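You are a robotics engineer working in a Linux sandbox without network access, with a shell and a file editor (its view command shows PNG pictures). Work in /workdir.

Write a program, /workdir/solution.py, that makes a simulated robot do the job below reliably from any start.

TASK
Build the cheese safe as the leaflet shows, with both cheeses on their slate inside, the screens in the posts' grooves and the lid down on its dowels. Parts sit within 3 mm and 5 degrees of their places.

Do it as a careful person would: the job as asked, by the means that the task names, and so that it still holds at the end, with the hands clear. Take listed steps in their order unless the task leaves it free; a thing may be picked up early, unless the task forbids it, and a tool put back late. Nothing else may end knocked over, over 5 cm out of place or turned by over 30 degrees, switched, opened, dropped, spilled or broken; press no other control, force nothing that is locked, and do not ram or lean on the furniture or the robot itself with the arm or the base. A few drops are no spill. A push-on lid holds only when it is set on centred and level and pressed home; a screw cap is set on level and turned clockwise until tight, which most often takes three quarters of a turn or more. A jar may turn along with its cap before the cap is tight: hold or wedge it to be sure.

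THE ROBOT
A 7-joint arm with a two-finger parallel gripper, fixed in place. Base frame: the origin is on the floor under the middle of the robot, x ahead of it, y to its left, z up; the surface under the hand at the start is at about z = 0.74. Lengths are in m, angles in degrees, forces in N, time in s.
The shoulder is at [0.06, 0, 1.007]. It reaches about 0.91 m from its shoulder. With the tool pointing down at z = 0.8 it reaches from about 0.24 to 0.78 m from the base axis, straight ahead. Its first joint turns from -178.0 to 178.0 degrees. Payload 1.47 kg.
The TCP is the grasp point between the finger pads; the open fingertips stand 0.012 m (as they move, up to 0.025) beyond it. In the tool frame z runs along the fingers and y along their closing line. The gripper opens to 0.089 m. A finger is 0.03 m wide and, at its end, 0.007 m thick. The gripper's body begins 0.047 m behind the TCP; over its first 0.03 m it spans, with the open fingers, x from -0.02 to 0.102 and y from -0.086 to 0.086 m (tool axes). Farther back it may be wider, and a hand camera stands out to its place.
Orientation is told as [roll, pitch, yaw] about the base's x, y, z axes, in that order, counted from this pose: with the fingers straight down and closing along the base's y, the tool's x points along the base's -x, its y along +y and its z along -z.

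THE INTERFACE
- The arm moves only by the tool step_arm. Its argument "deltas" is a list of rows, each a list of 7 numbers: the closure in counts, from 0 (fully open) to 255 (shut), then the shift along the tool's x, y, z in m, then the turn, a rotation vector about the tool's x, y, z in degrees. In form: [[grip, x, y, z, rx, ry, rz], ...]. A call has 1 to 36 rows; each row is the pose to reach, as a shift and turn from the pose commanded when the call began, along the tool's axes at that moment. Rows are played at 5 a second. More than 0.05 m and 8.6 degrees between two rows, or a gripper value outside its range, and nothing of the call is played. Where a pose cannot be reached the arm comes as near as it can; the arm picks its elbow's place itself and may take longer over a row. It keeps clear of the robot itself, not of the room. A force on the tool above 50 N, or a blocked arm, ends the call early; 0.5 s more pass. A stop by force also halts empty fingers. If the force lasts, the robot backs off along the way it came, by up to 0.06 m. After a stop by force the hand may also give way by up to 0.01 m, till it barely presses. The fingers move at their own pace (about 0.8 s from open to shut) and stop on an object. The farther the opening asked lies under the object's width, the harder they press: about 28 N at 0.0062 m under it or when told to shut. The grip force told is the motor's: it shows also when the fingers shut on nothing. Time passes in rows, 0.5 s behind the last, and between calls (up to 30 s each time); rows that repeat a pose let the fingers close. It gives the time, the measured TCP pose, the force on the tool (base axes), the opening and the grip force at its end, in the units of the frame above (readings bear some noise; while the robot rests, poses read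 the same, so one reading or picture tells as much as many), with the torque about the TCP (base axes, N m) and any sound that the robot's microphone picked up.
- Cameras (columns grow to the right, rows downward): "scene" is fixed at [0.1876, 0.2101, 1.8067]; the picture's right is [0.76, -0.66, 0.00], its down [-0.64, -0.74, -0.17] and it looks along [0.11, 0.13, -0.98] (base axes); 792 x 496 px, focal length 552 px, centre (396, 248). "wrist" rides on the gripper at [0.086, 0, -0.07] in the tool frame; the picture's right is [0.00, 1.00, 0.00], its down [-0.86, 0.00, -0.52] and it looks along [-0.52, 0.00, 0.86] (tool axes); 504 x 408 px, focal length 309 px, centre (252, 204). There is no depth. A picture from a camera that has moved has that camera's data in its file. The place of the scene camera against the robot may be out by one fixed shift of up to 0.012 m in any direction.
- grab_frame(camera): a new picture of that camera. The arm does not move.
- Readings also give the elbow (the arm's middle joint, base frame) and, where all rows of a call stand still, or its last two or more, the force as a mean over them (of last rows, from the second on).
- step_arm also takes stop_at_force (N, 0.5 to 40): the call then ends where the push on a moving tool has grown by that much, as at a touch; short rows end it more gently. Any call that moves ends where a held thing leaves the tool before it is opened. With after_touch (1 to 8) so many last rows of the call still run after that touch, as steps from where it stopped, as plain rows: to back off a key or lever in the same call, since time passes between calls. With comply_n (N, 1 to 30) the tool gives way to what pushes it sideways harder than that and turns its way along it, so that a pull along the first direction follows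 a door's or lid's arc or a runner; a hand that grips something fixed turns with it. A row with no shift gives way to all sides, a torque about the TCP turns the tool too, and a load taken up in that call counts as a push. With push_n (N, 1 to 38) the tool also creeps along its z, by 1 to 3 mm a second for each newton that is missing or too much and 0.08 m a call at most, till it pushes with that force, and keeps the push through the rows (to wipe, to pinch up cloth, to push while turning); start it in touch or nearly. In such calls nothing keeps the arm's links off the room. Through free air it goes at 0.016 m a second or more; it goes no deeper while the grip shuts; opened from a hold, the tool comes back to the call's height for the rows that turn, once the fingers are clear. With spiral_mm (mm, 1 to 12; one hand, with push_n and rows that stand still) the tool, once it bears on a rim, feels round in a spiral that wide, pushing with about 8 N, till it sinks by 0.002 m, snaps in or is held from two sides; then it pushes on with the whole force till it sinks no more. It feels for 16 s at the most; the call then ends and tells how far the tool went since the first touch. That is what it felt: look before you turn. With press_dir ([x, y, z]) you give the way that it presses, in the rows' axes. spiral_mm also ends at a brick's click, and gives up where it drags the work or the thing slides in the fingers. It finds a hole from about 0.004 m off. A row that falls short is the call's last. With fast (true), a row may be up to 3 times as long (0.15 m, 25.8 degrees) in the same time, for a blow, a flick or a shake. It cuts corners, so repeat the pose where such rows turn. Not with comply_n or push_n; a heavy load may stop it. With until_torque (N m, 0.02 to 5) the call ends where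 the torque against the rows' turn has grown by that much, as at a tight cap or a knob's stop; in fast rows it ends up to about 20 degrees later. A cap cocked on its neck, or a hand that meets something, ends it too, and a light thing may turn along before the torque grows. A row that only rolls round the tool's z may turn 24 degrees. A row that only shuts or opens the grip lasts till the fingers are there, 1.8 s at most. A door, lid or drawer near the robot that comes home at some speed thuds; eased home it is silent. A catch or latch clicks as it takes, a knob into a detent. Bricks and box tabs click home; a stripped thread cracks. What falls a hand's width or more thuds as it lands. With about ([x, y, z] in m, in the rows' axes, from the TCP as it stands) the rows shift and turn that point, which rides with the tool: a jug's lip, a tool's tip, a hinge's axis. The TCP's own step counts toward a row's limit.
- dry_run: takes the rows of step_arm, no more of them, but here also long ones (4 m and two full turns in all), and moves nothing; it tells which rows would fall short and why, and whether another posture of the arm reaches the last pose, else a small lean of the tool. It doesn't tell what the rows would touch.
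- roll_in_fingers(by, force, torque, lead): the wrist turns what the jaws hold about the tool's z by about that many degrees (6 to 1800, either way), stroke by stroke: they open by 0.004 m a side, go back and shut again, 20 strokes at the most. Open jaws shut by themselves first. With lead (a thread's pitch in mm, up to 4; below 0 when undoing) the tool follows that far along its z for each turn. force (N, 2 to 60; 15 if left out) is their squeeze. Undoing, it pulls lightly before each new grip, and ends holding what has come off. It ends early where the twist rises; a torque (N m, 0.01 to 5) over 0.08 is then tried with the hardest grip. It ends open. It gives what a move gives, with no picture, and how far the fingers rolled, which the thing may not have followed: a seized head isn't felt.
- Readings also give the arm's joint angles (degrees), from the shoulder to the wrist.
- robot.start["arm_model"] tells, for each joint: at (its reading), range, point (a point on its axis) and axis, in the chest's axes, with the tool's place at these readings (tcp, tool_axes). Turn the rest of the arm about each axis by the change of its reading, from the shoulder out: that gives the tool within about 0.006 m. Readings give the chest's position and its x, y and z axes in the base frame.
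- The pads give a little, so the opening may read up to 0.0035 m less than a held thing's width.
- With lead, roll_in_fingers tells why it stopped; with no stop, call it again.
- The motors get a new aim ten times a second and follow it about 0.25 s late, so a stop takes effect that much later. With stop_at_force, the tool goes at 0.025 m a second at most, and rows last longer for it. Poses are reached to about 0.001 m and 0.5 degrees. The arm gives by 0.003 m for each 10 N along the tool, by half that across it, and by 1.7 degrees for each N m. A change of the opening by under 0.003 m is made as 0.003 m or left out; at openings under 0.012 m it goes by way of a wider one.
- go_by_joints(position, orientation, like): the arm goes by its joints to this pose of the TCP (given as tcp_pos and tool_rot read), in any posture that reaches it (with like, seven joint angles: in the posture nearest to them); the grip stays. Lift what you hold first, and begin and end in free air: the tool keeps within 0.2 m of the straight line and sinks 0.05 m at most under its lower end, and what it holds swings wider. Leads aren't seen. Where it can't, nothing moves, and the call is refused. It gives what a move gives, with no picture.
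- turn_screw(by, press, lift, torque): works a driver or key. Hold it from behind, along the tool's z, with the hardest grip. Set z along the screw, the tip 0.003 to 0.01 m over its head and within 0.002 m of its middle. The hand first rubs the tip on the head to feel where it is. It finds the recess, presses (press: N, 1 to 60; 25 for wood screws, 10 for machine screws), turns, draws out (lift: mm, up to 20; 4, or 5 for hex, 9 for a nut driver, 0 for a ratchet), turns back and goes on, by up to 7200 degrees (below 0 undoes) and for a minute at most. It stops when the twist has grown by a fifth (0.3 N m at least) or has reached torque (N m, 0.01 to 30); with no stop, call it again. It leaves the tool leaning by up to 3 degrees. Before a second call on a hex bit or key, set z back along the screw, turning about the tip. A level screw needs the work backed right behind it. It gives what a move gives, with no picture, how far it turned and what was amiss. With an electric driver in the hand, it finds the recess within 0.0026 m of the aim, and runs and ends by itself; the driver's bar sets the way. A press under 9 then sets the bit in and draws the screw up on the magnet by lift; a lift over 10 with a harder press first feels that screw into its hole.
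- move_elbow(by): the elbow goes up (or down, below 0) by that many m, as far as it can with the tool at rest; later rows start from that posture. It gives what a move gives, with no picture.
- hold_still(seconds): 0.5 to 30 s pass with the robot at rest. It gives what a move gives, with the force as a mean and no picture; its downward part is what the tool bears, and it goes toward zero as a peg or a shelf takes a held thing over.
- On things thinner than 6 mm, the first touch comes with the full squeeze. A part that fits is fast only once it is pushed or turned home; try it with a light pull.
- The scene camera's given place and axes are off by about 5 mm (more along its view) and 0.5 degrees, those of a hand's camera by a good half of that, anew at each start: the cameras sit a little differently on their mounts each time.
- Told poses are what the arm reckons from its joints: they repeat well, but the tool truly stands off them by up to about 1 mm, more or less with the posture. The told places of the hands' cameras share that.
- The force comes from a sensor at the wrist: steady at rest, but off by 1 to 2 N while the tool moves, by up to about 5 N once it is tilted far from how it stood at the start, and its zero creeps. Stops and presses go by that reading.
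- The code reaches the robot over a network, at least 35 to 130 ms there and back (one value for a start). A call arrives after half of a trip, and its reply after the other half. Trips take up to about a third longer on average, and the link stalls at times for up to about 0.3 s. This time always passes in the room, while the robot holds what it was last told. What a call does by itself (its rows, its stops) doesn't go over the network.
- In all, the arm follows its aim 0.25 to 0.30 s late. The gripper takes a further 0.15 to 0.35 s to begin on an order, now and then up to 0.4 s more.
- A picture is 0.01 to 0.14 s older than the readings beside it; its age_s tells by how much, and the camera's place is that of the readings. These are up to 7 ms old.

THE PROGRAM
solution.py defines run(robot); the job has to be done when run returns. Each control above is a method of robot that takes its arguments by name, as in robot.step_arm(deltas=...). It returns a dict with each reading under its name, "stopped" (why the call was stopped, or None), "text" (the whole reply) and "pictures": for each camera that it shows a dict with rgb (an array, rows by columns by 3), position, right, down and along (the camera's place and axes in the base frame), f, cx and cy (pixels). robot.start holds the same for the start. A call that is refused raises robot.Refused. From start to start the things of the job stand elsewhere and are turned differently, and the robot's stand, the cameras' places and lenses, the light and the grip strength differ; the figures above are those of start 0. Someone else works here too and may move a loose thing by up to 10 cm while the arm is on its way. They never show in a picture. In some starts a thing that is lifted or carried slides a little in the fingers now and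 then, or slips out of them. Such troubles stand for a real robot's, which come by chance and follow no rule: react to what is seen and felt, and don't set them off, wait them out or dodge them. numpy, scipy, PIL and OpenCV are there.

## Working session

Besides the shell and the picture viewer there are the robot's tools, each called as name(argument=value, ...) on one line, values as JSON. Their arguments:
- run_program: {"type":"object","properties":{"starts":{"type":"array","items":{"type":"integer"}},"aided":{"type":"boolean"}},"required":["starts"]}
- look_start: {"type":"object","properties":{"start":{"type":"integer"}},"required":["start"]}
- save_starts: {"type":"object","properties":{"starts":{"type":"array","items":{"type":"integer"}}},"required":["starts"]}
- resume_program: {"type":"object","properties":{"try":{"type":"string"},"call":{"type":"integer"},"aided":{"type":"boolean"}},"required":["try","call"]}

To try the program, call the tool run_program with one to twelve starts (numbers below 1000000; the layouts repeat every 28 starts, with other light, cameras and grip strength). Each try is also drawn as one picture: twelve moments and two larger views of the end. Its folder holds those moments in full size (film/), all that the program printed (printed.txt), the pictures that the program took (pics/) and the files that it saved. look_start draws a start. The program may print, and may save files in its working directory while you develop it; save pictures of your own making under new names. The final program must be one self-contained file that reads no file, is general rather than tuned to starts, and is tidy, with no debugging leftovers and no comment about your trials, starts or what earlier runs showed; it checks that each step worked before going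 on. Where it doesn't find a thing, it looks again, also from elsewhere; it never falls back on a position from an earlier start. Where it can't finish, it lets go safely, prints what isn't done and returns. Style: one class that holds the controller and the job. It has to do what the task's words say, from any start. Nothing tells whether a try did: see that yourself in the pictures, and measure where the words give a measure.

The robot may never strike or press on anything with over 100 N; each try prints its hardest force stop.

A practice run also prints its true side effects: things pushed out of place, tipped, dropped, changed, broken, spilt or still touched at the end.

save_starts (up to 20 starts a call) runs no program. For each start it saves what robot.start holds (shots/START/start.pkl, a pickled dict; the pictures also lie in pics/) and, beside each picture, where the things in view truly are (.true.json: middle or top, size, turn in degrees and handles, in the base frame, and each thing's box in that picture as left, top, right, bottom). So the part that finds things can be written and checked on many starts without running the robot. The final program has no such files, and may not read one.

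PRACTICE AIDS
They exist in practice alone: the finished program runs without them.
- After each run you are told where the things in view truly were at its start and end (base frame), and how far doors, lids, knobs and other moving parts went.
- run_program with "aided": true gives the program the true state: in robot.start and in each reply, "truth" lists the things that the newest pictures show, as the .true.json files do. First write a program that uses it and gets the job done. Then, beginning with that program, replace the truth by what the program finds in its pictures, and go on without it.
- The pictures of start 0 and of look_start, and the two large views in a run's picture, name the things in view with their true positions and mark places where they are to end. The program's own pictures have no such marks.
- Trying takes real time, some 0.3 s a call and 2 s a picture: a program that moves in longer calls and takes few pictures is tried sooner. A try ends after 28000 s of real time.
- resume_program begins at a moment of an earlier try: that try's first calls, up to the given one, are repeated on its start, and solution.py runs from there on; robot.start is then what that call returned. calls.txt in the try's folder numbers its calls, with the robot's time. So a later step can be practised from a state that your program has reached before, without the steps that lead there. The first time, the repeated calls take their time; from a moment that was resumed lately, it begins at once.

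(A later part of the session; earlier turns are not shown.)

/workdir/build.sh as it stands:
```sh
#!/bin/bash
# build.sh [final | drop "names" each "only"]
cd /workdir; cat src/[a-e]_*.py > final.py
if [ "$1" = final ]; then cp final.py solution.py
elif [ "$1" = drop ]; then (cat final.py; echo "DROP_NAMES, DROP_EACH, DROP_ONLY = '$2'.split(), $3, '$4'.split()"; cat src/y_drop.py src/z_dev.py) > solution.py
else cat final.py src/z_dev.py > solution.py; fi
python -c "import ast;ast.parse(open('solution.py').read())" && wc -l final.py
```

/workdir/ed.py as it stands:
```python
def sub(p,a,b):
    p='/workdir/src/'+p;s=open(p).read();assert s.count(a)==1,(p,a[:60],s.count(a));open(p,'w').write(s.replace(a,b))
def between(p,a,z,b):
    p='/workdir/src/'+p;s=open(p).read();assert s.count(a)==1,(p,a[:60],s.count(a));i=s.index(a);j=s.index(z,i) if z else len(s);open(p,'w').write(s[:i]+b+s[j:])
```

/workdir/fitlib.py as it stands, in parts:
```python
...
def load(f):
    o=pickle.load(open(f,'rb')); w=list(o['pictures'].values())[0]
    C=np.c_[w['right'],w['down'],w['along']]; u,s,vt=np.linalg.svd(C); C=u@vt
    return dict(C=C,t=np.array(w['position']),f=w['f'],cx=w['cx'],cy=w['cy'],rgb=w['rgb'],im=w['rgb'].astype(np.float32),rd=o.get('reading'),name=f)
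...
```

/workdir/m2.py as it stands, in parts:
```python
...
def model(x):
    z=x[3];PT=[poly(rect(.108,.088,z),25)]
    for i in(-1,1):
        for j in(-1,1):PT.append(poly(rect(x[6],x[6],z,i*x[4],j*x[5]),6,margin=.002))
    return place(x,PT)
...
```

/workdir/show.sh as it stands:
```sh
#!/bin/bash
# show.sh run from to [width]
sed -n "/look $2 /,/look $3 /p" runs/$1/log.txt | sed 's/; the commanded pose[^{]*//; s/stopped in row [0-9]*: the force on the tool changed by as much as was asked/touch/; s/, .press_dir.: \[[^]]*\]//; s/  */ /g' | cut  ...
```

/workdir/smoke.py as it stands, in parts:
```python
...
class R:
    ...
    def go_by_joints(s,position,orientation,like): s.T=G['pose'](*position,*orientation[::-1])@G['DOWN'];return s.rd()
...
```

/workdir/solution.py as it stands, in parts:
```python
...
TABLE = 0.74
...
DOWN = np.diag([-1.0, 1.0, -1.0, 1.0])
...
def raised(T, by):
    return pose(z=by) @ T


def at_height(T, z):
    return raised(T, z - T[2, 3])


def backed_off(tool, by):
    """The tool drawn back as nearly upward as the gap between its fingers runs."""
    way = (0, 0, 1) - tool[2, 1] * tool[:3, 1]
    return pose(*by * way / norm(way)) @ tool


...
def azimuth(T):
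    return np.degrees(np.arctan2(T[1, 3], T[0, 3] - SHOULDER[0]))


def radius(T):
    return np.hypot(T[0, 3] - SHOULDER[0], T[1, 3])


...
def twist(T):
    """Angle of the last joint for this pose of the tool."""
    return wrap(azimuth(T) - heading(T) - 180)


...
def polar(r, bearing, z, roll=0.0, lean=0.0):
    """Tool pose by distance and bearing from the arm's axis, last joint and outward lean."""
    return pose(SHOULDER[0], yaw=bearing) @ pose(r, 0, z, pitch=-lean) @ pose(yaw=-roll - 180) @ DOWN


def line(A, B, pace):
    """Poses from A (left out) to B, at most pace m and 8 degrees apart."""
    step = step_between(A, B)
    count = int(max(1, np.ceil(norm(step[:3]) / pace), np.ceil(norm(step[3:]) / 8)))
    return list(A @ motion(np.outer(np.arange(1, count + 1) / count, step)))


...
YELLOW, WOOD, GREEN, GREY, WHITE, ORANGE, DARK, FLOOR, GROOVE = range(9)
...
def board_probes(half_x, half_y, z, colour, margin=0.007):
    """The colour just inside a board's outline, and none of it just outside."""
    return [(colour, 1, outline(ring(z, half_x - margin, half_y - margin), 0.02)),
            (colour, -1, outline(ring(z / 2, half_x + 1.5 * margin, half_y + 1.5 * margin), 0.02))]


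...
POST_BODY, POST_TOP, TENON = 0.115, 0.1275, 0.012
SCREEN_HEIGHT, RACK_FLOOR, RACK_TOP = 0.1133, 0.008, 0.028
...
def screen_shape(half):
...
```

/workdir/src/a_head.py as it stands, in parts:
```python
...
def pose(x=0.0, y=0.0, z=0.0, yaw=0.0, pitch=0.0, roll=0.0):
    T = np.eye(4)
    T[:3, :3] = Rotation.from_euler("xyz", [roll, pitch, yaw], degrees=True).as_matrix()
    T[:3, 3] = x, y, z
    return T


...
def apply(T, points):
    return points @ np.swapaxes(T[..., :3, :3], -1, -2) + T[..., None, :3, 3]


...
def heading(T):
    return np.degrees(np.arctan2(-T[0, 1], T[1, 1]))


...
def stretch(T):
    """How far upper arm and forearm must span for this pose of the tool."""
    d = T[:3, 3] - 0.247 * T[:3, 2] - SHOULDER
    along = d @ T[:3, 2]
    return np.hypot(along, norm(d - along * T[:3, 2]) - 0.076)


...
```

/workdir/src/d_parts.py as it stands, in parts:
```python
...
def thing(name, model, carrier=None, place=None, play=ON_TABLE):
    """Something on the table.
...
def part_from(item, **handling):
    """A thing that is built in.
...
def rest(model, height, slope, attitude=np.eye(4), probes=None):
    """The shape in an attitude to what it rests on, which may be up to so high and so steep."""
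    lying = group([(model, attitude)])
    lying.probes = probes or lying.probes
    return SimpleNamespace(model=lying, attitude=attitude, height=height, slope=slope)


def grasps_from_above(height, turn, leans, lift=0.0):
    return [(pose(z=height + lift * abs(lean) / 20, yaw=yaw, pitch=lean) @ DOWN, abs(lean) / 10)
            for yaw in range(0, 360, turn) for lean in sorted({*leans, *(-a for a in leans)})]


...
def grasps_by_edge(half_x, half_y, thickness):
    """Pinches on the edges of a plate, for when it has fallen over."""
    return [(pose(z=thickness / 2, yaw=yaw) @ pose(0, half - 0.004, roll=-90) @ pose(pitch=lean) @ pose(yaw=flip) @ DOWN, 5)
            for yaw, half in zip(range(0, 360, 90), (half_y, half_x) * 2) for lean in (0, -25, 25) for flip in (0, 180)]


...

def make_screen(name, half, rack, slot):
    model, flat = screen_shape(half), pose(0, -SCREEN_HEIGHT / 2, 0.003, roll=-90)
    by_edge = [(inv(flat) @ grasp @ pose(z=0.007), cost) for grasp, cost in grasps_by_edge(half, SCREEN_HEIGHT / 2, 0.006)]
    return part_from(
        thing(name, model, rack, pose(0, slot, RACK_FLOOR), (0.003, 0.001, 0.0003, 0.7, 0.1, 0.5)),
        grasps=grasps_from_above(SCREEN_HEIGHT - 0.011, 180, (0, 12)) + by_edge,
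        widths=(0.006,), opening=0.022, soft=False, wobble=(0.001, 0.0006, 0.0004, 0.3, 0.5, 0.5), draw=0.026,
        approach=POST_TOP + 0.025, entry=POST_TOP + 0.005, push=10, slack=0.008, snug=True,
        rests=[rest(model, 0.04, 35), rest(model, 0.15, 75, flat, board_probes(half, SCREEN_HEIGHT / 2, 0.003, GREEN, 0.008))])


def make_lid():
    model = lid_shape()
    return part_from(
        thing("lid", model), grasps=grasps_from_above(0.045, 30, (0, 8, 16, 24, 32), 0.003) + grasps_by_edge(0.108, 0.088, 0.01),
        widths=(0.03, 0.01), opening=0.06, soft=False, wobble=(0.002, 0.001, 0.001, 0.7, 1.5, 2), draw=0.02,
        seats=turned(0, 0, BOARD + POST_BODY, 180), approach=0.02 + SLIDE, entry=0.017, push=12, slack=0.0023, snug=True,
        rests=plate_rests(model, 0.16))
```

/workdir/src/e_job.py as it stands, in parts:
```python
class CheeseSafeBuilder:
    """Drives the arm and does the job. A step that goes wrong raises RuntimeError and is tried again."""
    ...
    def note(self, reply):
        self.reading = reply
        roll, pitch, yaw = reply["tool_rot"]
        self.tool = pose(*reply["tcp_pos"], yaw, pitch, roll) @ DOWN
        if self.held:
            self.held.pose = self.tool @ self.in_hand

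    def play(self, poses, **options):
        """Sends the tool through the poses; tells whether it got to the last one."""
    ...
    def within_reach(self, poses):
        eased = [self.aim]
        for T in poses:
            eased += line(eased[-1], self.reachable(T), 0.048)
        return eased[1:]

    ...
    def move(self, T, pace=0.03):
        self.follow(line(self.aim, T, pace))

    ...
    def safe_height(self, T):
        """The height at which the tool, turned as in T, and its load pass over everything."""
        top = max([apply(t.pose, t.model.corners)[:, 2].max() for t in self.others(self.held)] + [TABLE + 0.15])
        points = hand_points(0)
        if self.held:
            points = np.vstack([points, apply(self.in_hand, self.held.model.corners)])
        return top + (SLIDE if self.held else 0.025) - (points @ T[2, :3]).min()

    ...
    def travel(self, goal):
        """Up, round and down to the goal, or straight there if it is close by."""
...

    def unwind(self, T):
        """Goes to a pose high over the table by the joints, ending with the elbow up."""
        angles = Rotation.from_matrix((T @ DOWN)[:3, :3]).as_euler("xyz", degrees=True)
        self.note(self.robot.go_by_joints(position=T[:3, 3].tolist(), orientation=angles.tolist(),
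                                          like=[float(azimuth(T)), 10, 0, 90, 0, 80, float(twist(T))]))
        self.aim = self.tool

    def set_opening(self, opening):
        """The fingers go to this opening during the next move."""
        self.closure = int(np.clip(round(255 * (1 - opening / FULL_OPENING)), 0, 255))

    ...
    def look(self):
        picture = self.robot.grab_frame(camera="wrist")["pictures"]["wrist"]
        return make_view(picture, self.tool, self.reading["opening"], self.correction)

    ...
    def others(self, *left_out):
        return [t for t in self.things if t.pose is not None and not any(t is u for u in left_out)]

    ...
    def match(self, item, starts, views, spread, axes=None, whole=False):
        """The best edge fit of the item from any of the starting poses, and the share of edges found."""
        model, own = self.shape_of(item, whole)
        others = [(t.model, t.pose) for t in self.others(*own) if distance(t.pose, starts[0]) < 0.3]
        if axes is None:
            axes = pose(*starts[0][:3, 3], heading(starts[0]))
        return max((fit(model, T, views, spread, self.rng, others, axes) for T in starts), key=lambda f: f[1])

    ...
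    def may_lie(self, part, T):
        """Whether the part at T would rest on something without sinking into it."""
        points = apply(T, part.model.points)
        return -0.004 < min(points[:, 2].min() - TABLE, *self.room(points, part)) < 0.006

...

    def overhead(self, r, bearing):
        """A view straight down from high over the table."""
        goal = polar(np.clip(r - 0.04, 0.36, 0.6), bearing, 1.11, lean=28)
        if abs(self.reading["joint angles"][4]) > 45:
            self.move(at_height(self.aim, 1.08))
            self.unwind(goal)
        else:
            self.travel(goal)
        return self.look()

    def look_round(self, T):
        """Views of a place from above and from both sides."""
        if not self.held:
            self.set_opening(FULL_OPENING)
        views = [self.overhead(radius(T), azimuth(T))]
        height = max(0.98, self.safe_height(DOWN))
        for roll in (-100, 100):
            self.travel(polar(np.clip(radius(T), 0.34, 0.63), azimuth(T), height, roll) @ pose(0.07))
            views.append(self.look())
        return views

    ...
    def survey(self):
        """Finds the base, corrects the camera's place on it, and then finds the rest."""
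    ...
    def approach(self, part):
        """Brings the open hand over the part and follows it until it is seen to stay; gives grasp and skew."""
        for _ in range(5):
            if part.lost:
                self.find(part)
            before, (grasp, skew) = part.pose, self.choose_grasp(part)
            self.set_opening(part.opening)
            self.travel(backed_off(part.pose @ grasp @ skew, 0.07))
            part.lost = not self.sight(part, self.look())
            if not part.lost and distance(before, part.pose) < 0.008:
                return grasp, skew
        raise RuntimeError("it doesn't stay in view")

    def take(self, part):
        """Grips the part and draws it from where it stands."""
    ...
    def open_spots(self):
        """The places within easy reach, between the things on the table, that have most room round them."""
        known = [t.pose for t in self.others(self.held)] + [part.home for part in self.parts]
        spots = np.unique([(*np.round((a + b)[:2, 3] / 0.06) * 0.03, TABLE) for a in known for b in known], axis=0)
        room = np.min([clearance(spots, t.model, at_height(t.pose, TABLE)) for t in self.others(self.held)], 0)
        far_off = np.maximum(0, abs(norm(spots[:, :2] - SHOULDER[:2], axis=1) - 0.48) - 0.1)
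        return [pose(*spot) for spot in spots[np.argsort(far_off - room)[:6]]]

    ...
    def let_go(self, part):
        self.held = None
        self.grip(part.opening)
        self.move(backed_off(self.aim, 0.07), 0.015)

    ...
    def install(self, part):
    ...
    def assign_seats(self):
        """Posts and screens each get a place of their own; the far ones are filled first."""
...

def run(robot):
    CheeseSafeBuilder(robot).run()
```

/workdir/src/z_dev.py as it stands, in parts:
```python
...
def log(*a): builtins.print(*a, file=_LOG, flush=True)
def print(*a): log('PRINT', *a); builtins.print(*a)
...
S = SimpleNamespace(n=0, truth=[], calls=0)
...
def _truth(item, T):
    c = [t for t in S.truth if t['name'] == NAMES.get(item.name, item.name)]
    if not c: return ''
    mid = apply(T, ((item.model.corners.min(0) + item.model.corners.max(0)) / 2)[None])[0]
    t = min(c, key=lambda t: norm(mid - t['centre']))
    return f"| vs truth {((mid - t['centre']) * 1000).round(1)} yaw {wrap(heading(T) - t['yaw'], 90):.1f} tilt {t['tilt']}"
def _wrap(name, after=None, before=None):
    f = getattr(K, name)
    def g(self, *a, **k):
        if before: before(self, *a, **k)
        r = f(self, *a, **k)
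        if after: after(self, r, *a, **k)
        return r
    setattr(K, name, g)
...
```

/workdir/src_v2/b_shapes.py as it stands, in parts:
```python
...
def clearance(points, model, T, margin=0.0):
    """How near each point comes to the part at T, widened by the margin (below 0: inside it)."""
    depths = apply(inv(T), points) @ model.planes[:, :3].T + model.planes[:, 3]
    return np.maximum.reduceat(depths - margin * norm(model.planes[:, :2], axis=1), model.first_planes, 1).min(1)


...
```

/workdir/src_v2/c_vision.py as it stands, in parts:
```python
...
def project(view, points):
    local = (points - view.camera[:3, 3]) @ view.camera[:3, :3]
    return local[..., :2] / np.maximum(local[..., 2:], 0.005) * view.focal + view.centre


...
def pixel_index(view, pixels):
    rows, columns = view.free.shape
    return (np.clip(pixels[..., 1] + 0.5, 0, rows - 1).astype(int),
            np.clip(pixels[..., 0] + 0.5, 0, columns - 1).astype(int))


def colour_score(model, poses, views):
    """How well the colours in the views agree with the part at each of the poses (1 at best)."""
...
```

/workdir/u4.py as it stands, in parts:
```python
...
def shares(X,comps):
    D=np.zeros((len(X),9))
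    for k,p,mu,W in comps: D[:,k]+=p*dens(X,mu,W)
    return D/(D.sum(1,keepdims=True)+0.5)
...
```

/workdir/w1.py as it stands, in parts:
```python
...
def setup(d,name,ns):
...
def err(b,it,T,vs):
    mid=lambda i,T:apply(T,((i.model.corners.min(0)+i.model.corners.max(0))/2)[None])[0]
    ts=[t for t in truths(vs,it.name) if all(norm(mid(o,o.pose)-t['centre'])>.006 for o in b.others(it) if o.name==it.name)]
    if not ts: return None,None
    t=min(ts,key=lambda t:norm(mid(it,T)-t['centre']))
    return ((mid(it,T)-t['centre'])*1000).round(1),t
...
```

```bash
cd /workdir && python - <<'E'
from w1 import *
d='runs/028_start20'
b,it,vs=setup(d,'post',[45,46,47])
st=[pose(.208,.47,.806,yaw=a)@pose(pitch=25)@pose(z=-.058,yaw=y) for a in range(0,360,15) for y in (0,30,60)]
T,q=b.match(it,st,vs,(.003,.003,.003,4,4,8));print(q,T[:3,3],T[:3,2],heading(T),err(b,it,T,vs)[0],b.may_lie(it,T))
way=it.rests[1]
print('true col',colour_score(way.model,T[None],vs))
cores=apply(T,np.array([(0,0,.005)]));print([ (t.name,clearance(cores,t.model,t.pose,.008).round(4)) for t in b.others(it) if t.name=='base'])
for c,w,p in way.model.probes:
    print(c,w,[round(float(v.shares[...,c][pixel_index(v,project(v,apply(T,p)))].mean()),2) for v in vs])
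E
```

```text
0.8564516129032258 [0.19 0.45 0.75] [0.31 0.27 0.91] 40.10434653809941 [-0.2  0.6 -0. ] False
true col [0.7]
[('base', array([0.03]))]
1 1 [0.9, 0.86, 0.79]
8 0.5 [0.45, 0.41, 0.3]
```

```bash
cd /workdir && python smoke.py 16 2>&1 | tail -3; ./build.sh drop "screen" 1 ""
```

```text
post: PRACTICE DROP; trying again
smoke ok 17
1372 final.py
```

run_program(starts=[40,15], aided=true)

```text
start 40: the program ran to its end; ended at 1177 s after 555 calls; force stops 0; side effects: safe long on the floor; picture: runs/029_start40/film.png
truly, at the start (base frame, m): cheese safe base middle [0.384, 0.402, 0.75], turned 25.0 degrees; grooved post middle [0.011, 0.616, 0.818], turned -35.0 degrees; grooved post middle [0.058, 0.583, 0.818], turned -35.0 degrees; grooved post middle [0.106, 0.549, 0.818], turned -35.0 degrees; grooved post middle [0.153, 0.516, 0.818], turned -35.0 degrees; short screen middle [0.154, 0.633, 0.805], turned -52.0 degrees; short screen middle [0.186, 0.657, 0.805], turned -52.0 degrees; long screen middle [0.217, 0.682, 0.805], turned -52.0 degrees; long screen middle [0.249, 0.706, 0.805], turned -52.0 degrees; cheese slate middle [0.455, 0.107, 0.775], turned -59.0 degrees; round cheese middle [0.496, -0.022, 0.755], turned 128.0 degrees; square cheese middle [0.632, 0.06, 0.753], turned -50.0 degrees; cheese safe lid middle [0.577, 0.219, 0.762], turned -46.0 degrees; post holder middle [0.082, 0.566, 0.75], turned -35.0 degrees; screen holder middle [0.201, 0.669, 0.754], turned -52.0 degrees
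truly, at the end (base frame, m): cheese safe base middle [0.384, 0.402, 0.75], turned 25.0 degrees; grooved post middle [0.334, 0.308, 0.818], turned -65.0 degrees; grooved post middle [0.28, 0.426, 0.818], turned -65.0 degrees; grooved post middle [0.488, 0.378, 0.818], turned -67.0 degrees; grooved post middle [0.434, 0.496, 0.818], turned -156.0 degrees; short screen middle [0.262, 0.557, 0.764], turned -76.0 degrees; short screen middle [0.24, 0.561, 0.766], turned -47.0 degrees; long screen middle [0.201, 0.446, 0.762], turned 65.0 degrees; cheese slate middle [0.384, 0.403, 0.795], turned 25.0 degrees; round cheese middle [0.354, 0.384, 0.781], turned 172.0 degrees; square cheese middle [0.3, 0.54, 0.753], turned 66.0 degrees; cheese safe lid middle [0.577, 0.219, 0.762], turned -46.0 degrees; post holder middle [0.082, 0.566, 0.75], turned -35.0 degrees; screen holder middle [0.202, 0.67, 0.754], turned -52.0 degrees; cheese safe leaflet middle [0.561, 0.625, 0.873], turned -40.0 degrees
round cheese: the arm was stopped (stopped in row 20: the held thing left the tool; the commanded pose is now the measured one); trying again
round cheese: the arm was stopped (out of reach); trying again
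round cheese: the arm was stopped (out of reach); trying again
round cheese: the arm was stopped (out of reach); trying again
round cheese: the arm was stopped (out of reach); trying again
round cheese: the arm was stopped (out of reach); trying again
round cheese: the arm was stopped (out of reach); trying again
round cheese: the arm was stopped (out of reach); trying again
round cheese: the arm was stopped (out of reach); trying again
round cheese: the arm was stopped (out of reach); trying again
GAVE UP the round cheese won't go into its place
GAVE UP the square cheese won't go into its place
short screen: PRACTICE DROP; trying again
GAVE UP the hand can't get at the short screen
short screen: PRACTICE DROP; trying again
GAVE UP the hand can't get at the short screen
long screen: PRACTICE DROP; trying again
GAVE UP the long screen is nowhere to be seen
long screen: PRACTICE DROP; trying again
long screen: the arm was stopped (stopped in row 10: the held thing left the tool; the commanded pose is now the measured one); trying again
GAVE UP the hand can't get at the long screen
Stopped: end of practice.
Not done: short screen, long screen, lid

start 15: the program ran to its end; ended at 1453 s after 616 calls; force stops 0; side effects: none; picture: runs/029_start15/film.png
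truly, at the start (base frame, m): cheese safe base middle [0.381, 0.318, 0.75], turned -121.0 degrees; grooved post middle [0.053, 0.537, 0.818], turned -31.0 degrees; grooved post middle [0.103, 0.507, 0.818], turned -31.0 degrees; grooved post middle [0.153, 0.477, 0.818], turned -31.0 degrees; grooved post middle [0.202, 0.447, 0.818], turned -31.0 degrees; short screen middle [0.266, 0.554, 0.805], turned -33.0 degrees; short screen middle [0.287, 0.588, 0.805], turned -33.0 degrees; long screen middle [0.309, 0.621, 0.805], turned -33.0 degrees; long screen middle [0.331, 0.655, 0.805], turned -33.0 degrees; cheese slate middle [0.529, 0.125, 0.775], turned -72.0 degrees; round cheese middle [0.495, -0.015, 0.755], turned 159.0 degrees; square cheese middle [0.613, 0.028, 0.753], turned 65.0 degrees; cheese safe lid middle [0.757, 0.209, 0.762], turned 57.0 degrees; post holder middle [0.128, 0.492, 0.75], turned -31.0 degrees; screen holder middle [0.298, 0.605, 0.754], turned -33.0 degrees
truly, at the end (base frame, m): cheese safe base middle [0.384, 0.326, 0.75], turned -124.0 degrees; grooved post middle [0.282, 0.291, 0.818], turned -34.0 degrees; grooved post middle [0.391, 0.219, 0.818], turned -34.0 degrees; grooved post middle [0.376, 0.433, 0.818], turned -33.0 degrees; grooved post middle [0.485, 0.361, 0.818], turned -34.0 degrees; short screen middle [0.43, 0.398, 0.817], turned -34.0 degrees; short screen middle [0.425, 0.43, 0.797], turned 49.0 degrees; long screen middle [0.532, 0.268, 0.754], turned 160.0 degrees; long screen middle [0.331, 0.655, 0.805], turned -33.0 degrees; cheese slate middle [0.384, 0.326, 0.795], turned 57.0 degrees; round cheese middle [0.405, 0.358, 0.781], turned -113.0 degrees; square cheese middle [0.362, 0.294, 0.779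], turned 57.0 degrees; cheese safe lid middle [0.757, 0.209, 0.762], turned 57.0 degrees; screen holder middle [0.298, 0.605, 0.754], turned -33.0 degrees; cheese safe leaflet middle [0.667, 0.597, 0.873], turned -47.0 degrees
short screen: PRACTICE DROP; trying again
short screen: PRACTICE DROP; trying again
short screen: the fingers met something; trying again
short screen: the fingers met something; trying again
short screen: the fingers met something; trying again
short screen: the fingers didn't get it; trying again
short screen: the fingers didn't get it; trying again
short screen: the fingers met something; trying again
short screen: the fingers didn't get it; trying again
short screen: the fingers met something; trying again
short screen: the fingers met something; trying again
GAVE UP the short screen won't go into its place
long screen: PRACTICE DROP; trying again
long screen: the fingers met something; trying again
long screen: the fingers met something; trying again
long screen: the fingers met something; trying again
long screen: the fingers met something; trying again
long screen: the fingers met something; trying again
long screen: the fingers met something; trying again
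long screen: the fingers met something; trying again
long screen: the fingers met something; trying again
long screen: the fingers met something; trying again
GAVE UP the long screen won't go into its place
long screen: the arm was stopped (out of reach); trying again
long screen: the arm was stopped (out of reach); trying again
long screen: the arm was stopped (out of reach); trying again
long screen: the arm was stopped (out of reach); trying again
long screen: the arm was stopped (out of reach); trying again
long screen: the arm was stopped (out of reach); trying again
long screen: the arm was stopped (out of reach); trying again
long screen: the arm was stopped (out of reach); trying again
long screen: the arm was stopped (out of reach); trying again
long screen: the arm was stopped (out of reach); trying again
GAVE UP the long screen won't go into its place
Stopped: end of practice.
Not done: short screen, long screen, lid
```

```bash
cd /workdir; cat > dg.sh <<'E'
#!/bin/bash
# dg.sh run : the story of every mishap
for d in $(ls -dv runs/$1*); do echo $d; awk '/^  look/{n=$2} /^==/{t=0} /PRINT|Traceback/{t=1} t&&/PRINT|discover|grasp at|>> [bws]|CHECK|Error/{sub(/^ +/,"");print " L" n, $0}' $d/log.txt | grep -v "CHECK 3.*True" | sed 's/; the commanded pose[^)]*//; s/; trying again//; s/  */ /g; s/| vs truth/vs/; s/the arm was stopped (stopped in//; s/PRINT //; s/ stretch.*//' | cut -c1-${2:-125}; done
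E
chmod +x dg.sh; ./dg.sh 029
```

```text
runs/029_start15
 L64 short screen: PRACTICE DROP
 L68 discover short screen True ([0.423, 0.393, 0.76], -31, 0, 'vs [-0.7 1.8 -0.3] yaw 0.2 tilt 0')
 L68 grasp at [ 0. 0. 102.] tilt 0 skew 0 lean 0 effort 0.19 seat 0.19
 L73 CHECK 1 short screen True [-0.8 0.4 -0.5 -0.1 -0.5 0.1]
 L74 short screen: PRACTICE DROP
 L78 discover short screen True ([0.421, 0.425, 0.741], 149, 6, 'vs [ 0.2 0.3 -1. ] yaw -0.3 tilt 90')
 L78 grasp at [ 0. 0. 102.] tilt 0 skew 16 lean 22 effort 1.83 seat 0.16
 L79 short screen: the fingers met something
 L83 discover short screen True ([0.428, 0.434, 0.741], 142, 13, 'vs [ 0.5 0.6 -0.4] yaw 0.0 tilt 90')
 L83 grasp at [ 0. 0. 102.] tilt 0 skew 16 lean 29 effort 2.98 seat 0.16
 L84 short screen: the fingers met something
 L88 discover short screen True ([0.374, 0.458, 0.797], 143, 90, 'vs [0.2 0.8 0.2] yaw -0.2 tilt 90')
 L88 grasp at [46. 0. 61.] tilt 70 skew 8 lean 29 effort 2.60 seat 44.91
 L89 short screen: the fingers met something
 L93 discover short screen True ([0.428, 0.434, 0.742], 142, 14, 'vs [ 0.8 0.3 -0.2] yaw 0.2 tilt 90')
 L93 grasp at [ -9. 0. 113.] tilt 20 skew 0 lean 24 effort 3.83 seat 0.21
 L94 short screen: the fingers didn't get it
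 L98 discover short screen True ([0.43, 0.435, 0.741], 142, 13, 'vs [ 0.3 -0. -0.5] yaw -0.4 tilt 90')
 L98 grasp at [ -9. 0. 113.] tilt 20 skew 0 lean 24 effort 3.74 seat 0.21
 L99 short screen: the fingers didn't get it
 L103 discover short screen True ([0.432, 0.437, 0.742], -39, 14, 'vs [0.4 0.4 0.1] yaw -0.1 tilt 90')
 L103 grasp at [ 0. 0. 114.] tilt 0 skew 8 lean 22 effort 4.25 seat 0.17
 L104 short screen: the fingers met something
 L108 discover short screen True ([0.431, 0.437, 0.742], 141, 13, 'vs [ 0.1 0.4 -0. ] yaw 0.3 tilt 90')
 L108 grasp at [ -9. 0. 113.] tilt 20 skew 0 lean 24 effort 3.64 seat 0.21
 L109 short screen: the fingers didn't get it
 L113 discover short screen True ([0.38, 0.464, 0.796], 141, 90, 'vs [-0.3 1. -0.4] yaw -0.2 tilt 90')
 L113 grasp at [49. 0. 64.] tilt 85 skew 8 lean 22 effort 4.31 seat 191.96
 L114 short screen: the fingers met something
 L118 discover short screen True ([0.38, 0.463, 0.797], 141, 90, 'vs [ 0.1 0.7 -0.4] yaw -0.2 tilt 90')
 L118 grasp at [49. 0. 49.] tilt 85 skew 16 lean 30 effort 2.58 seat 118.99
 L119 short screen: the fingers met something
 L119 GAVE UP the short screen won't go into its place
 L120 long screen: PRACTICE DROP
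 L124 discover long screen True ([0.548, 0.319, 0.758], 54, 88, 'vs [ 0.8 -0.3 2. ] yaw -15.6 tilt 92')
 L124 grasp at [ 7. 0. 107.] tilt 20 skew 24 lean 66 effort 37.92 seat 0.05
 L125 long screen: the fingers met something
 L129 discover long screen True ([0.548, 0.319, 0.757], 54, 88, 'vs [ 0.8 -0.3 1.1] yaw -16.4 tilt 92')
 L129 grasp at [ 11. 0. 111.] tilt 32 skew 24 lean 64 effort 39.38 seat 0.27
 L130 long screen: the fingers met something
 L134 discover long screen True ([0.552, 0.322, 0.757], 55, 88, 'vs [0.5 0.7 1.1] yaw -15.3 tilt 92')
 L134 grasp at [ 7. 0. 107.] tilt 20 skew 24 lean 66 effort 39.54 seat 0.05
 L135 long screen: the fingers met something
 L139 discover long screen True ([0.552, 0.322, 0.757], 54, 88, 'vs [0.4 0.7 1. ] yaw -15.8 tilt 92')
 L139 grasp at [ 0. 0. 102.] tilt 12 skew 24 lean 67 effort 44.23 seat 0.02
 L140 long screen: the fingers met something
 L144 discover long screen True ([0.552, 0.322, 0.757], 53, 88, 'vs [0.2 0.5 1.1] yaw -16.9 tilt 92')
 L144 grasp at [ 0. 0. 102.] tilt 0 skew 24 lean 69 effort 50.00 seat 0.01
 L145 long screen: the fingers met something
 L149 discover long screen True ([0.513, 0.215, 0.753], 54, 88, 'vs [0.5 0.6 1.1] yaw -16.0 tilt 92')
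 L149 grasp at [ -2. 0. 114.] tilt 25 skew 24 lean 61 effort 35.58 seat 0.11
 L150 long screen: the fingers met something
 L154 discover long screen True ([0.513, 0.215, 0.754], 58, 88, 'vs [0.5 0.4 1.5] yaw -12.1 tilt 92')
 L154 grasp at [ -2. 0. 114.] tilt 25 skew 24 lean 62 effort 37.28 seat 0.11
 L155 long screen: the fingers met something
 L159 discover long screen True ([0.513, 0.215, 0.754], 57, 88, 'vs [0.7 0.4 1.4] yaw -12.7 tilt 92')
 L159 grasp at [ -7. 0. 107.] tilt 20 skew 24 lean 62 effort 43.14 seat 0.05
 L160 long screen: the fingers met something
 L164 discover long screen True ([0.513, 0.215, 0.754], 58, 88, 'vs [0.7 0.4 1.5] yaw -12.1 tilt 92')
 L164 grasp at [-8. 0. 9.] tilt 5 skew 24 lean 68 effort 44.18 seat 861.47
 L165 long screen: the fingers met something
 L165 GAVE UP the long screen won't go into its place
 L165 long screen: the arm was stopped (out of reach)
 L165 long screen: the arm was stopped (out of reach)
 L165 long screen: the arm was stopped (out of reach)
 L165 long screen: the arm was stopped (out of reach)
 L165 long screen: the arm was stopped (out of reach)
 L165 long screen: the arm was stopped (out of reach)
 L165 long screen: the arm was stopped (out of reach)
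 L165 long screen: the arm was stopped (out of reach)
 L165 long screen: the arm was stopped (out of reach)
 L165 long screen: the arm was stopped (out of reach)
 L165 GAVE UP the long screen won't go into its place
 L165 Stopped: end of practice.
 L165 Not done: short screen, long screen, lid
runs/029_start40
 L49 round cheese:  row 20: the held thing left the tool)
 L50 round cheese: the arm was stopped (out of reach)
 L51 round cheese: the arm was stopped (out of reach)
 L52 round cheese: the arm was stopped (out of reach)
 L53 round cheese: the arm was stopped (out of reach)
 L54 round cheese: the arm was stopped (out of reach)
 L55 round cheese: the arm was stopped (out of reach)
 L56 round cheese: the arm was stopped (out of reach)
 L57 round cheese: the arm was stopped (out of reach)
 L58 round cheese: the arm was stopped (out of reach)
 L58 GAVE UP the round cheese won't go into its place
 L105 GAVE UP the square cheese won't go into its place
 L109 short screen: PRACTICE DROP
 L113 discover short screen True ([0.205, 0.541, 0.757], -116, 83, 'vs [-0.3 -0. 0.5] yaw -41.0 tilt 83')
 L113 GAVE UP the hand can't get at the short screen
 L114 short screen: PRACTICE DROP
 L118 discover short screen True ([0.28, 0.599, 0.771], -109, 86, 'vs [-1.4 0.3 0.4] yaw 25.7 tilt 87')
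 L118 GAVE UP the hand can't get at the short screen
 L119 long screen: PRACTICE DROP
 L123 discover long screen False ([0.356, 0.46, 0.939], 24, 0, 'vs [ 106.9 -246.9 190.5] yaw -13.5 tilt 0')
 L130 discover long screen False ([0.356, 0.46, 0.939], 24, 0, 'vs [ 106.9 -246.9 190.5] yaw -13.5 tilt 0')
 L137 discover long screen False ([0.356, 0.46, 0.939], 24, 0, 'vs [ 106.9 -246.9 190.5] yaw -13.5 tilt 0')
 L137 GAVE UP the long screen is nowhere to be seen
 L138 long screen: PRACTICE DROP
 L142 discover long screen True ([0.414, 0.347, 0.771], -158, 6, 'vs [-0.2 0.5 0.5] yaw -0.2 tilt 6')
 L142 grasp at [ 3. 0. 103.] tilt 25 skew 0 lean 19 effort 2.00 seat 36.53
 L143 >> set_aside long screen
 L143 long screen:  row 10: the held thing left the tool)
 L147 discover long screen True ([0.252, 0.422, 0.762], -27, 89, 'vs [-0.7 0.1 -0.3] yaw -2.1 tilt 90')
 L147 GAVE UP the hand can't get at the long screen
 L147 Stopped: end of practice.
 L147 Not done: short screen, long screen, lid
```

```bash
cd /workdir && ./show.sh 029_start40 49 52 400 | grep -v "^ match" | head -24; ./show.sh 029_start40 58 70 130 | grep -v "^ match" | grep -v "^ look" | head -24; ./show.sh 029_start15 165 166 420 | grep -v "^ match" | head -10
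```

```text
 look 49 call 148 t=299.5 z=0.767 r=0.436 tw=21 tilt=0 J3=-126 open=0.0579 gf=0.0
 grip 0.0422 -> 0.0435 2.8 F [0.1, -0.1, 0.1]
 stop stopped in row 20: the held thing left the tool{} short [ 1.6 0.1 47.9 0.3 -0.1 0.2] F [-0.4, 0.1, -0.1] open 0.042 t 309.0 call 152
PRINT round cheese: the arm was stopped (stopped in row 20: the held thing left the tool
 let go; in base [-39.6 0.2 158.9]
 grip 0.0580 -> 0.0579 0.0 F [-0.1, 0.0, 0.0]
 look 50 call 157 t=316.2 z=1.110 r=0.476 tw=0 tilt=28 J3=-133 open=0.0579 gf=0.1
 >> find round cheese
 stop None {} short [-5.5 -3.6 -2.5 0.3 -0.2 -0.3] F [0.2, 0.2, 0.2] open 0.0888 t 319.2 call 159
 t: 319.2 tcp_pos: [0.33, 0.3561, 1.1104] tool_rot: [0.2, 28.2, -127.0] force: [0.2, 0.2, 0.2] wrist_torque: [-0.02, 0.04, -0.01] opening: 0.0888 gripper_force: 0.1 joint angles: [175.5, 40.4, -137.9, 127.5, 39.1, 60.0, -29.2] elbow: [-0.097, 0.048, 1.2549] out of reach, approached as far as the arm 
PRINT round cheese: the arm was stopped (out of reach); trying again
 let go; in base [-40. 0.1 158.9]
 grip 0.0580 -> 0.0579 0.0 F [-0.2, -0.2, -0.5]
 look 51 call 164 t=325.3 z=1.110 r=0.477 tw=-0 tilt=28 J3=-130 open=0.0579 gf=0.1
 >> find round cheese
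 stop None {} short [-7.4 -3.8 -3.8 0.1 0.2 -0.4] F [0.1, -0.1, -0.3] open 0.0888 t 328.3 call 166
 t: 328.3 tcp_pos: [0.3315, 0.3578, 1.1101] tool_rot: [-0.1, 27.8, -127.2] force: [0.1, -0.1, -0.3] wrist_torque: [0.03, -0.01, -0.01] opening: 0.0888 gripper_force: 0.0 joint angles: [174.6, 40.0, -137.2, 126.9, 39.2, 60.4, -29.2] elbow: [-0.0949, 0.0508, 1.2562] out of reach, approached as far as t
PRINT round cheese: the arm was stopped (out of reach); trying again
 let go; in base [-40. 0.2 158.9]
 grip 0.0580 -> 0.0579 0.1 F [0.1, -0.2, -0.4]
 look 52 call 171 t=334.4 z=1.110 r=0.476 tw=-0 tilt=28 J3=-131 open=0.0579 gf=0.0
 >> find round cheese
 stop None {} short [-7.5 -4.4 -3.6 0.2 -0. -0.5] F [-0.2, 0.0, -0.1] open 0.0888 t 391.9 call 215
 t: 391.9 tcp_pos: [0.332, 0.3574, 1.1103] tool_rot: [-0.1, 28.0, -127.3] force: [-0.2, 0.0, -0.1] wrist_torque: [0.02, -0.03, -0.
PRINT round cheese: the arm was stopped (out of reach); trying again
PRINT GAVE UP the round cheese won't go into its place
== square cheese t 391.9 call 215
 grasp at [ 0. 0. 26.] tilt 0 skew 0 lean 0 effort 0.09 seat 37.93 stretch 0.499
 grip 0.0402 -> 0.042 3.8 F [-0.3, -0.2, 0.1]
 >> set_aside square cheese
 stop touch{'stop_at_force': 3} short [-1. 0.3 2.7 -0.1 -0.1 -0.1] F [-0.4, -0.1, 0.8] open 0.042 t 419.3 call 228
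 let go; in base [-18.1 161. 3.7]
 grip 0.0580 -> 0.0576 0.0 F [-0.3, 0.1, 0.1]
 >> find square cheese
 discover square cheese True ([0.3, 0.541, 0.74], 156, 0, '| vs truth [-0.4 0. -0.4] yaw -0.3 tilt 0')
 grasp at [ 0. 0. 26.] tilt 0 skew 0 lean 0 effort 0.00 seat 37.93 stretch 0.516
 grip 0.0402 -> 0.042 5.0 F [0.0, 0.0, -0.1]
 >> set_aside square cheese
 let go; in base [-18.7 160.2 0.4]
 grip 0.0580 -> 0.0576 0.1 F [-0.2, -0.1, 0.0]
 >> find square cheese
 discover square cheese True ([0.3, 0.54, 0.74], -23, 0, '| vs truth [-0.3 0.4 -0.4] yaw 0.7 tilt 0')
 grasp at [ 0. 0. 26.] tilt 0 skew 0 lean 0 effort 0.00 seat 37.93 stretch 0.515
 look 165 call 591 t=1423.5 z=0.788 r=0.450 tw=55 tilt=68 J3=-114 open=0.0216 gf=0.0
 stop touch{'stop_at_force': 5} short [16.6 0.7 49.7 0.1 -0. 0.2] F [-0.4, 0.7, 0.3] open 0.0216 t 1425.8 call 593
PRINT long screen: the fingers met something; trying again
PRINT GAVE UP the long screen won't go into its place
== long screen t 1425.8 call 593
 grasp at [ 0. 0. 102.] tilt 0 skew 0 lean 0 effort 0.31 seat 0.00 stretch 0.640
 stop None {} short [-134.2 -110.2 48. -5.8 1.8 1.6] F [-0.6, 0.3, -0.3] open 0.0216 t 1434.4 call 596
 t: 1434.4 tcp_pos: [0.3863, 0.4865, 0.947] tool_rot: [-8.3, -2.1, 148.7] force: [-0.6, 0.3, -0.3] wrist_torque: [-0.01, -0.11, -0.06] opening: 0.0216 gripper_force: 0.0 joint angles: [175.2, -56.3, -91.8, 96.5, -59.1, 76.7, 121.4] elbow: [0.3081, 0.0318, 1.168] out of reach, approached as far as the
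PRINT long screen: the arm was stopped (out of reach); trying again
 let go; in base [-244.3 -227.1 8. ]
```

```bash
cd /workdir && grep "^  look" runs/029_start40/log.txt | sed -n 36,50p | awk '{print $2,$6,$7,$8,$9,$10}'; for d in runs/02[0-9]_*; do [ -f $d/log.txt ] && echo -n "${d:5} $(grep -o 'J3=-\?[0-9]*' $d/log.txt | cut -d= -f2 | tr -d - | sort -n | tail -1), "; done | sed 's/_start/:/g'; sed -n '/^13[3-9]\|^14[0-8]/p' runs/029_start40/calls.txt | cut -c1-100
```

```text
36 z=1.110 r=0.476 tw=0 tilt=28 J3=2
37 z=0.980 r=0.508 tw=-93 tilt=0 J3=-1
38 z=0.980 r=0.509 tw=92 tilt=0 J3=-21
39 z=0.877 r=0.409 tw=74 tilt=0 J3=-36
40 z=0.807 r=0.409 tw=74 tilt=0 J3=-35
41 z=0.975 r=0.516 tw=27 tilt=0 J3=-21
42 z=0.838 r=0.516 tw=26 tilt=0 J3=-18
43 z=0.839 r=0.517 tw=27 tilt=0 J3=-18
44 z=0.898 r=0.517 tw=26 tilt=0 J3=-18
45 z=1.111 r=0.477 tw=-0 tilt=28 J3=-18
46 z=0.980 r=0.509 tw=-92 tilt=0 J3=-27
47 z=0.980 r=0.508 tw=92 tilt=0 J3=-54
48 z=0.837 r=0.437 tw=21 tilt=0 J3=-111
49 z=0.767 r=0.436 tw=21 tilt=0 J3=-126
50 z=1.110 r=0.476 tw=0 tilt=28 J3=-133
020:0 42, 020:1 64, 020:24 40, 020:25 70, 020:26 57, 020:27 49, 021:0 87, 021:1 57, 021:2 73, 021:3 41, 021:4 56, 021:5 52, 022:10 41, 022:23 35, 022:3 41, 022:4 37, 022:6 41, 022:7 36, 022:8 42, 022:9 39, 023:10 51, 023:23 71, 023:3 80, 023:4 79, 023:6 52, 023:7 50, 023:8 62, 023:9 118, 024:4 78, 025:10 57, 025:23 42, 025:3 70, 025:6 59, 025:7 49, 025:8 64, 025:9 67, 027:40 143, 027:41 47, 027:42 51, 027:43 38, 027:45 41, 027:46 74, 027:47 45, 027:48 70, 027:49 64, 027:50 41, 027:51 42, 027:52 52, 028:1 51, 028:13 48, 028:20 46, 028:26 70, 028:5 93, 029:15 135, 029:40 133, 133 271.8 s step_arm
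134 272.0 s grab_frame
135 275.0 s step_arm
136 275.2 s grab_frame
137 279.3 s step_arm
138 279.5 s grab_frame
139 280.6 s move_elbow
140 285.2 s step_arm
141 287.9 s step_arm
142 288.1 s grab_frame
143 290.5 s move_elbow
144 295.2 s step_arm
145 295.4 s grab_frame
146 296.7 s step_arm
147 299.5 s step_arm
148 299.7 s grab_frame
```

```bash
cd /workdir && cat ik.py | head -60; python - <<'E'
import pickle
d=pickle.load(open('shots/0/start.pkl','rb'))
for j in d['arm_model']['joints'] if 'joints' in d['arm_model'] else [d['arm_model']]: print(j)
E
```

```text
from rp import *
m=pickle.load(open('shots/0/start.pkl','rb'))['arm_model']
P=np.array(m['point'])+(0,0,1.007);A=np.array(m['axis']);Q0=np.array(m['at']);RG=np.array(m['range'])
T0=pose(*(np.array(m['tcp'])+(0,0,1.007)));T0[:3,:3]=Rotation.from_matrix(np.array(m['tool_axes']).T).as_matrix()
def fk(q):
    M=np.eye(4);ps=[];ax=[]
    for p,a,d in zip(P,A,q-Q0):
        ps.append(apply(M,p[None])[0]);ax.append(M[:3,:3]@a)
        M=M@pose(*p)@motion(np.r_[0,0,0,a/norm(a)*d])@pose(*-p)
    T=M@T0;ps=np.array(ps);ax=np.array(ax)
    return T,np.r_[np.cross(ax,T[:3,3]-ps).T,ax.T*.2],ps
def go(q,G,n=6):
    for _ in range(n):
        T,J,ps=fk(q);s=step_between(T,G);e=np.r_[T[:3,:3]@s[:3],T[:3,:3]@np.radians(s[3:])*.2]
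        q=np.clip(q+np.degrees(J.T@np.linalg.solve(J@J.T+1e-5*np.eye(6),e)),RG[:,0],RG[:,1])
    return q,norm(e),ps
if __name__=='__main__':
  for r in (.35,.5,.65):
    q0=go(np.array([0,10,0,90,0,80,0.]),polar(r,0,.83),30)[0]
    for lean in (-60,-45,45,60):
        s=f'r{r} {"cam up  " if lean>0 else "cam down"}{abs(lean)}'
        for tw in (0,45,90,135,160):
            q=q0.copy();q[6]=tw;worst=0
            for k in np.linspace(0,1,9)[1:]:
                G=polar(r,0,.83,tw)@pose(pitch=lean*k);q,e,ps=go(q,G);worst=max(worst,e)
            s+=f' | {tw}: '+('ok ' if worst<.002 else 'NO ')+f's{stretch(G):.2f} J4-7 {q[3]:.0f},{q[4]:.0f},{q[5]:.0f},{q[6]:.0f}'
        print(s)
{'at': [55.66, -21.93, 0.37, 122.6, -0.02, 79.35, -124.22], 'range': [[-175.0, 175.0], [-116.0, 118.0], [-175.0, 175.0], [-3.0, 181.0], [-175.0, 175.0], [-95.0, 178.0], [-175.0, 175.0]], 'point': [[0.06, 0.0, 0.0], [0.06, 0.0, 0.0], [-0.0017, -0.0904, 0.2718], [0.0255, -0.05, 0.2914], [0.2217, 0.241, 0.3042], [0.2217, 0.241, 0.3042], [0.2644, 0.3038, 0.2071]], 'axis': [[0.0, 0.0, 1.0], [-0.8257, 0.5642, 0.0], [-0.2107, -0.3084, 0.9276], [-0.829, 0.5593, -0.0024], [0.55, 0.8144, -0.1851], [-0.829, 0.5592, -0.0027], [0.002, -0.0018, -1.0]], 'slides': [False, False, False, False, False, False, False], 'tcp': [0.2647, 0.3035, 0.0573], 'tool_axes': [[-1.0, -0.0038, -0.002], [-0.0038, 1.0, -0.0018], [0.002, -0.0018, -1.0]]}
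```

```bash
cd /workdir && python - <<'E'
from ed import *
between('e_job.py','    def unwind(self, T):','    def set_opening','''    def wound_up(self):
        """Whether the arm has drifted so far from its plain posture that a joint may come to its limit."""
        angles = self.reading["joint angles"]
        return abs(angles[2]) > 35 or abs(angles[4]) > 45

    def unwind(self, T):
        """Goes up, and then by the joints to a pose high over the table, ending in the plain posture."""
        self.play(self.within_reach(line(self.aim, at_height(self.aim, 1.08), 0.03)))
        if self.tool[2, 3] < self.safe_height(self.tool):
            raise RuntimeError("the hand can't be raised")
        angles = Rotation.from_matrix((T @ DOWN)[:3, :3]).as_euler("xyz", degrees=True)
        self.note(self.robot.go_by_joints(position=T[:3, 3].tolist(), orientation=angles.tolist(),
                                          like=[float(azimuth(T)), 10, 0, 90, 0, 80, float(twist(T))]))
        self.aim = self.tool

    def go_over(self, r, bearing):
        """Takes the camera high over a place on the table, looking straight down."""
        goal = polar(np.clip(r - 0.04, 0.36, 0.6), bearing, 1.11, lean=28)
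        if self.wound_up():
            self.unwind(goal)
        else:
            self.travel(goal)

''')
between('e_job.py','    def overhead(self, r, bearing):','    def look_round','''    def overhead(self, r, bearing):
        self.go_over(r, bearing)
        return self.look()

''')
sub('e_job.py','''            self.set_opening(part.opening)
            self.travel(backed_off(''','''            self.set_opening(part.opening)
            if self.wound_up():
                self.go_over(radius(part.pose), azimuth(part.pose))
            self.travel(backed_off(''')
# flat screens
between('d_parts.py','def make_screen(','def make_lid','''def make_screen(name, half, rack, slot):
    model, flat = screen_shape(half), pose(0, -SCREEN_HEIGHT / 2, 0.003, roll=-90)
    by_edge = [(inv(flat) @ grasp @ pose(z=-0.007), cost) for grasp, cost in grasps_by_edge(half, SCREEN_HEIGHT / 2, 0.006)]
    by_bar = [(inv(flat) @ pose(z=0.026, yaw=yaw) @ pose(0, edge - 0.008, yaw=flip) @ DOWN, 4)
              for yaw, edge in zip(range(0, 360, 90), (SCREEN_HEIGHT / 2, half) * 2) for flip in (0, 180)]
    return part_from(
        thing(name, model, rack, pose(0, slot, RACK_FLOOR), (0.003, 0.001, 0.0003, 0.7, 0.1, 0.5)),
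        grasps=grasps_from_above(SCREEN_HEIGHT - 0.011, 180, (0, 12)) + by_edge + by_bar,
        widths=(0.006, 0.011, 0.016), opening=0.022, soft=False, wobble=(0.001, 0.0006, 0.0004, 0.3, 0.5, 0.5), draw=0.026,
        approach=POST_TOP + 0.025, entry=POST_TOP + 0.005, push=10, slack=0.008, snug=True,
        rests=[rest(model, 0.04, 35), rest(model, 0.15, 75, flat, board_probes(half, SCREEN_HEIGHT / 2, 0.003, GREEN, 0.008))])


''')
s=open('src/z_dev.py').read()
s=s.replace("def run(robot):","""_wrap('keep_elbow_up', lambda s, r: S.j != s.reading['joint angles'] and log('  elbow', np.round(S.j[:5]), '->', np.round(s.reading['joint angles'][:5])), lambda s: setattr(S, 'j', s.reading['joint angles']))
_wrap('unwind', lambda s, r, T: log('  unwind', np.round(S.j[:5]), '->', np.round(s.reading['joint angles'][:5])), lambda s, T: setattr(S, 'j', s.reading['joint angles']))
def _keep(s, p): pickle.dump(({k: v for k, v in vars(s).items() if k not in ('robot', 'reading')}, [q is p for q in s.parts].index(True)), open(f'state{S.calls}.pkl', 'wb')); log('  STATE', S.calls)
_wrap('regroup', None, _keep)
def run(robot):""")
open('src/z_dev.py','w').write(s)
E
cat > x_bar.py <<'E'

def run(robot):
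    b = CheeseSafeBuilder(robot); b.survey(); b.assign_seats()
    for p in b.posts: b.install(p)
    for s in (b.screens[0],):
        b.take(s)
        spot = b.open_spots()[0]
        T = polar(radius(spot) + 0.05, azimuth(spot), TABLE + 0.006, 0, 35) @ pose(z=-0.1023)
        b.travel(T); b.let_go(s); s.lost = True
        _keep(b, s)
        b.take(s)
        log('LIFTED', b.reading['opening']); b.look()
        b.move(raised(b.aim, 0.1)); b.look(); log('HIGH', b.reading['opening'], _truth(s, s.pose))
        b.move(b.aim @ pose(yaw=60)); b.look(); log('TURNED', b.reading['opening'], _truth(s, s.pose))
E
./build.sh && cat x_bar.py >> solution.py
```

```text
1386 final.py
```

run_program(starts=[14], aided=true)

```text
start 14: the program ran to its end; ended at 280 s after 135 calls; force stops 0; side effects: safe short is still touched; picture: runs/030_start14/film.png
truly, at the start (base frame, m): cheese safe base middle [0.366, 0.494, 0.75], turned 33.0 degrees; grooved post middle [-0.084, 0.595, 0.818], turned -40.0 degrees; grooved post middle [-0.04, 0.557, 0.818], turned -40.0 degrees; grooved post middle [0.004, 0.52, 0.818], turned -40.0 degrees; grooved post middle [0.048, 0.482, 0.818], turned -40.0 degrees; short screen middle [0.131, 0.651, 0.805], turned -51.0 degrees; short screen middle [0.162, 0.676, 0.805], turned -51.0 degrees; long screen middle [0.193, 0.701, 0.805], turned -51.0 degrees; long screen middle [0.225, 0.726, 0.805], turned -51.0 degrees; cheese slate middle [0.407, 0.152, 0.775], turned -35.0 degrees; round cheese middle [0.548, 0.084, 0.755], turned 26.0 degrees; square cheese middle [0.512, 0.207, 0.753], turned 174.0 degrees; cheese safe lid middle [0.607, 0.311, 0.762], turned -44.0 degrees
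truly, at the end (base frame, m): cheese safe base middle [0.366, 0.494, 0.75], turned 33.0 degrees; grooved post middle [0.331, 0.393, 0.818], turned -56.0 degrees; grooved post middle [0.259, 0.501, 0.818], turned -57.0 degrees; grooved post middle [0.473, 0.486, 0.818], turned -56.0 degrees; short screen middle [0.212, 0.519, 0.925], turned -163.0 degrees; short screen middle [0.162, 0.676, 0.805], turned -51.0 degrees; long screen middle [0.193, 0.701, 0.805], turned -51.0 degrees; long screen middle [0.225, 0.726, 0.805], turned -51.0 degrees; cheese slate middle [0.407, 0.152, 0.775], turned -35.0 degrees; round cheese middle [0.548, 0.084, 0.755], turned 26.0 degrees; square cheese middle [0.512, 0.207, 0.753], turned 174.0 degrees; cheese safe lid middle [0.607, 0.311, 0.762], turned -44.0 degrees; screen holder middle [0.178, 0.688, 0.754], turned -51.0 degrees; post holder middle [-0.018, 0.538, 0.75], turned -40.0 degrees; cheese safe leaflet middle [0.579, 0.656, 0.873], turned -38.0 degrees
```

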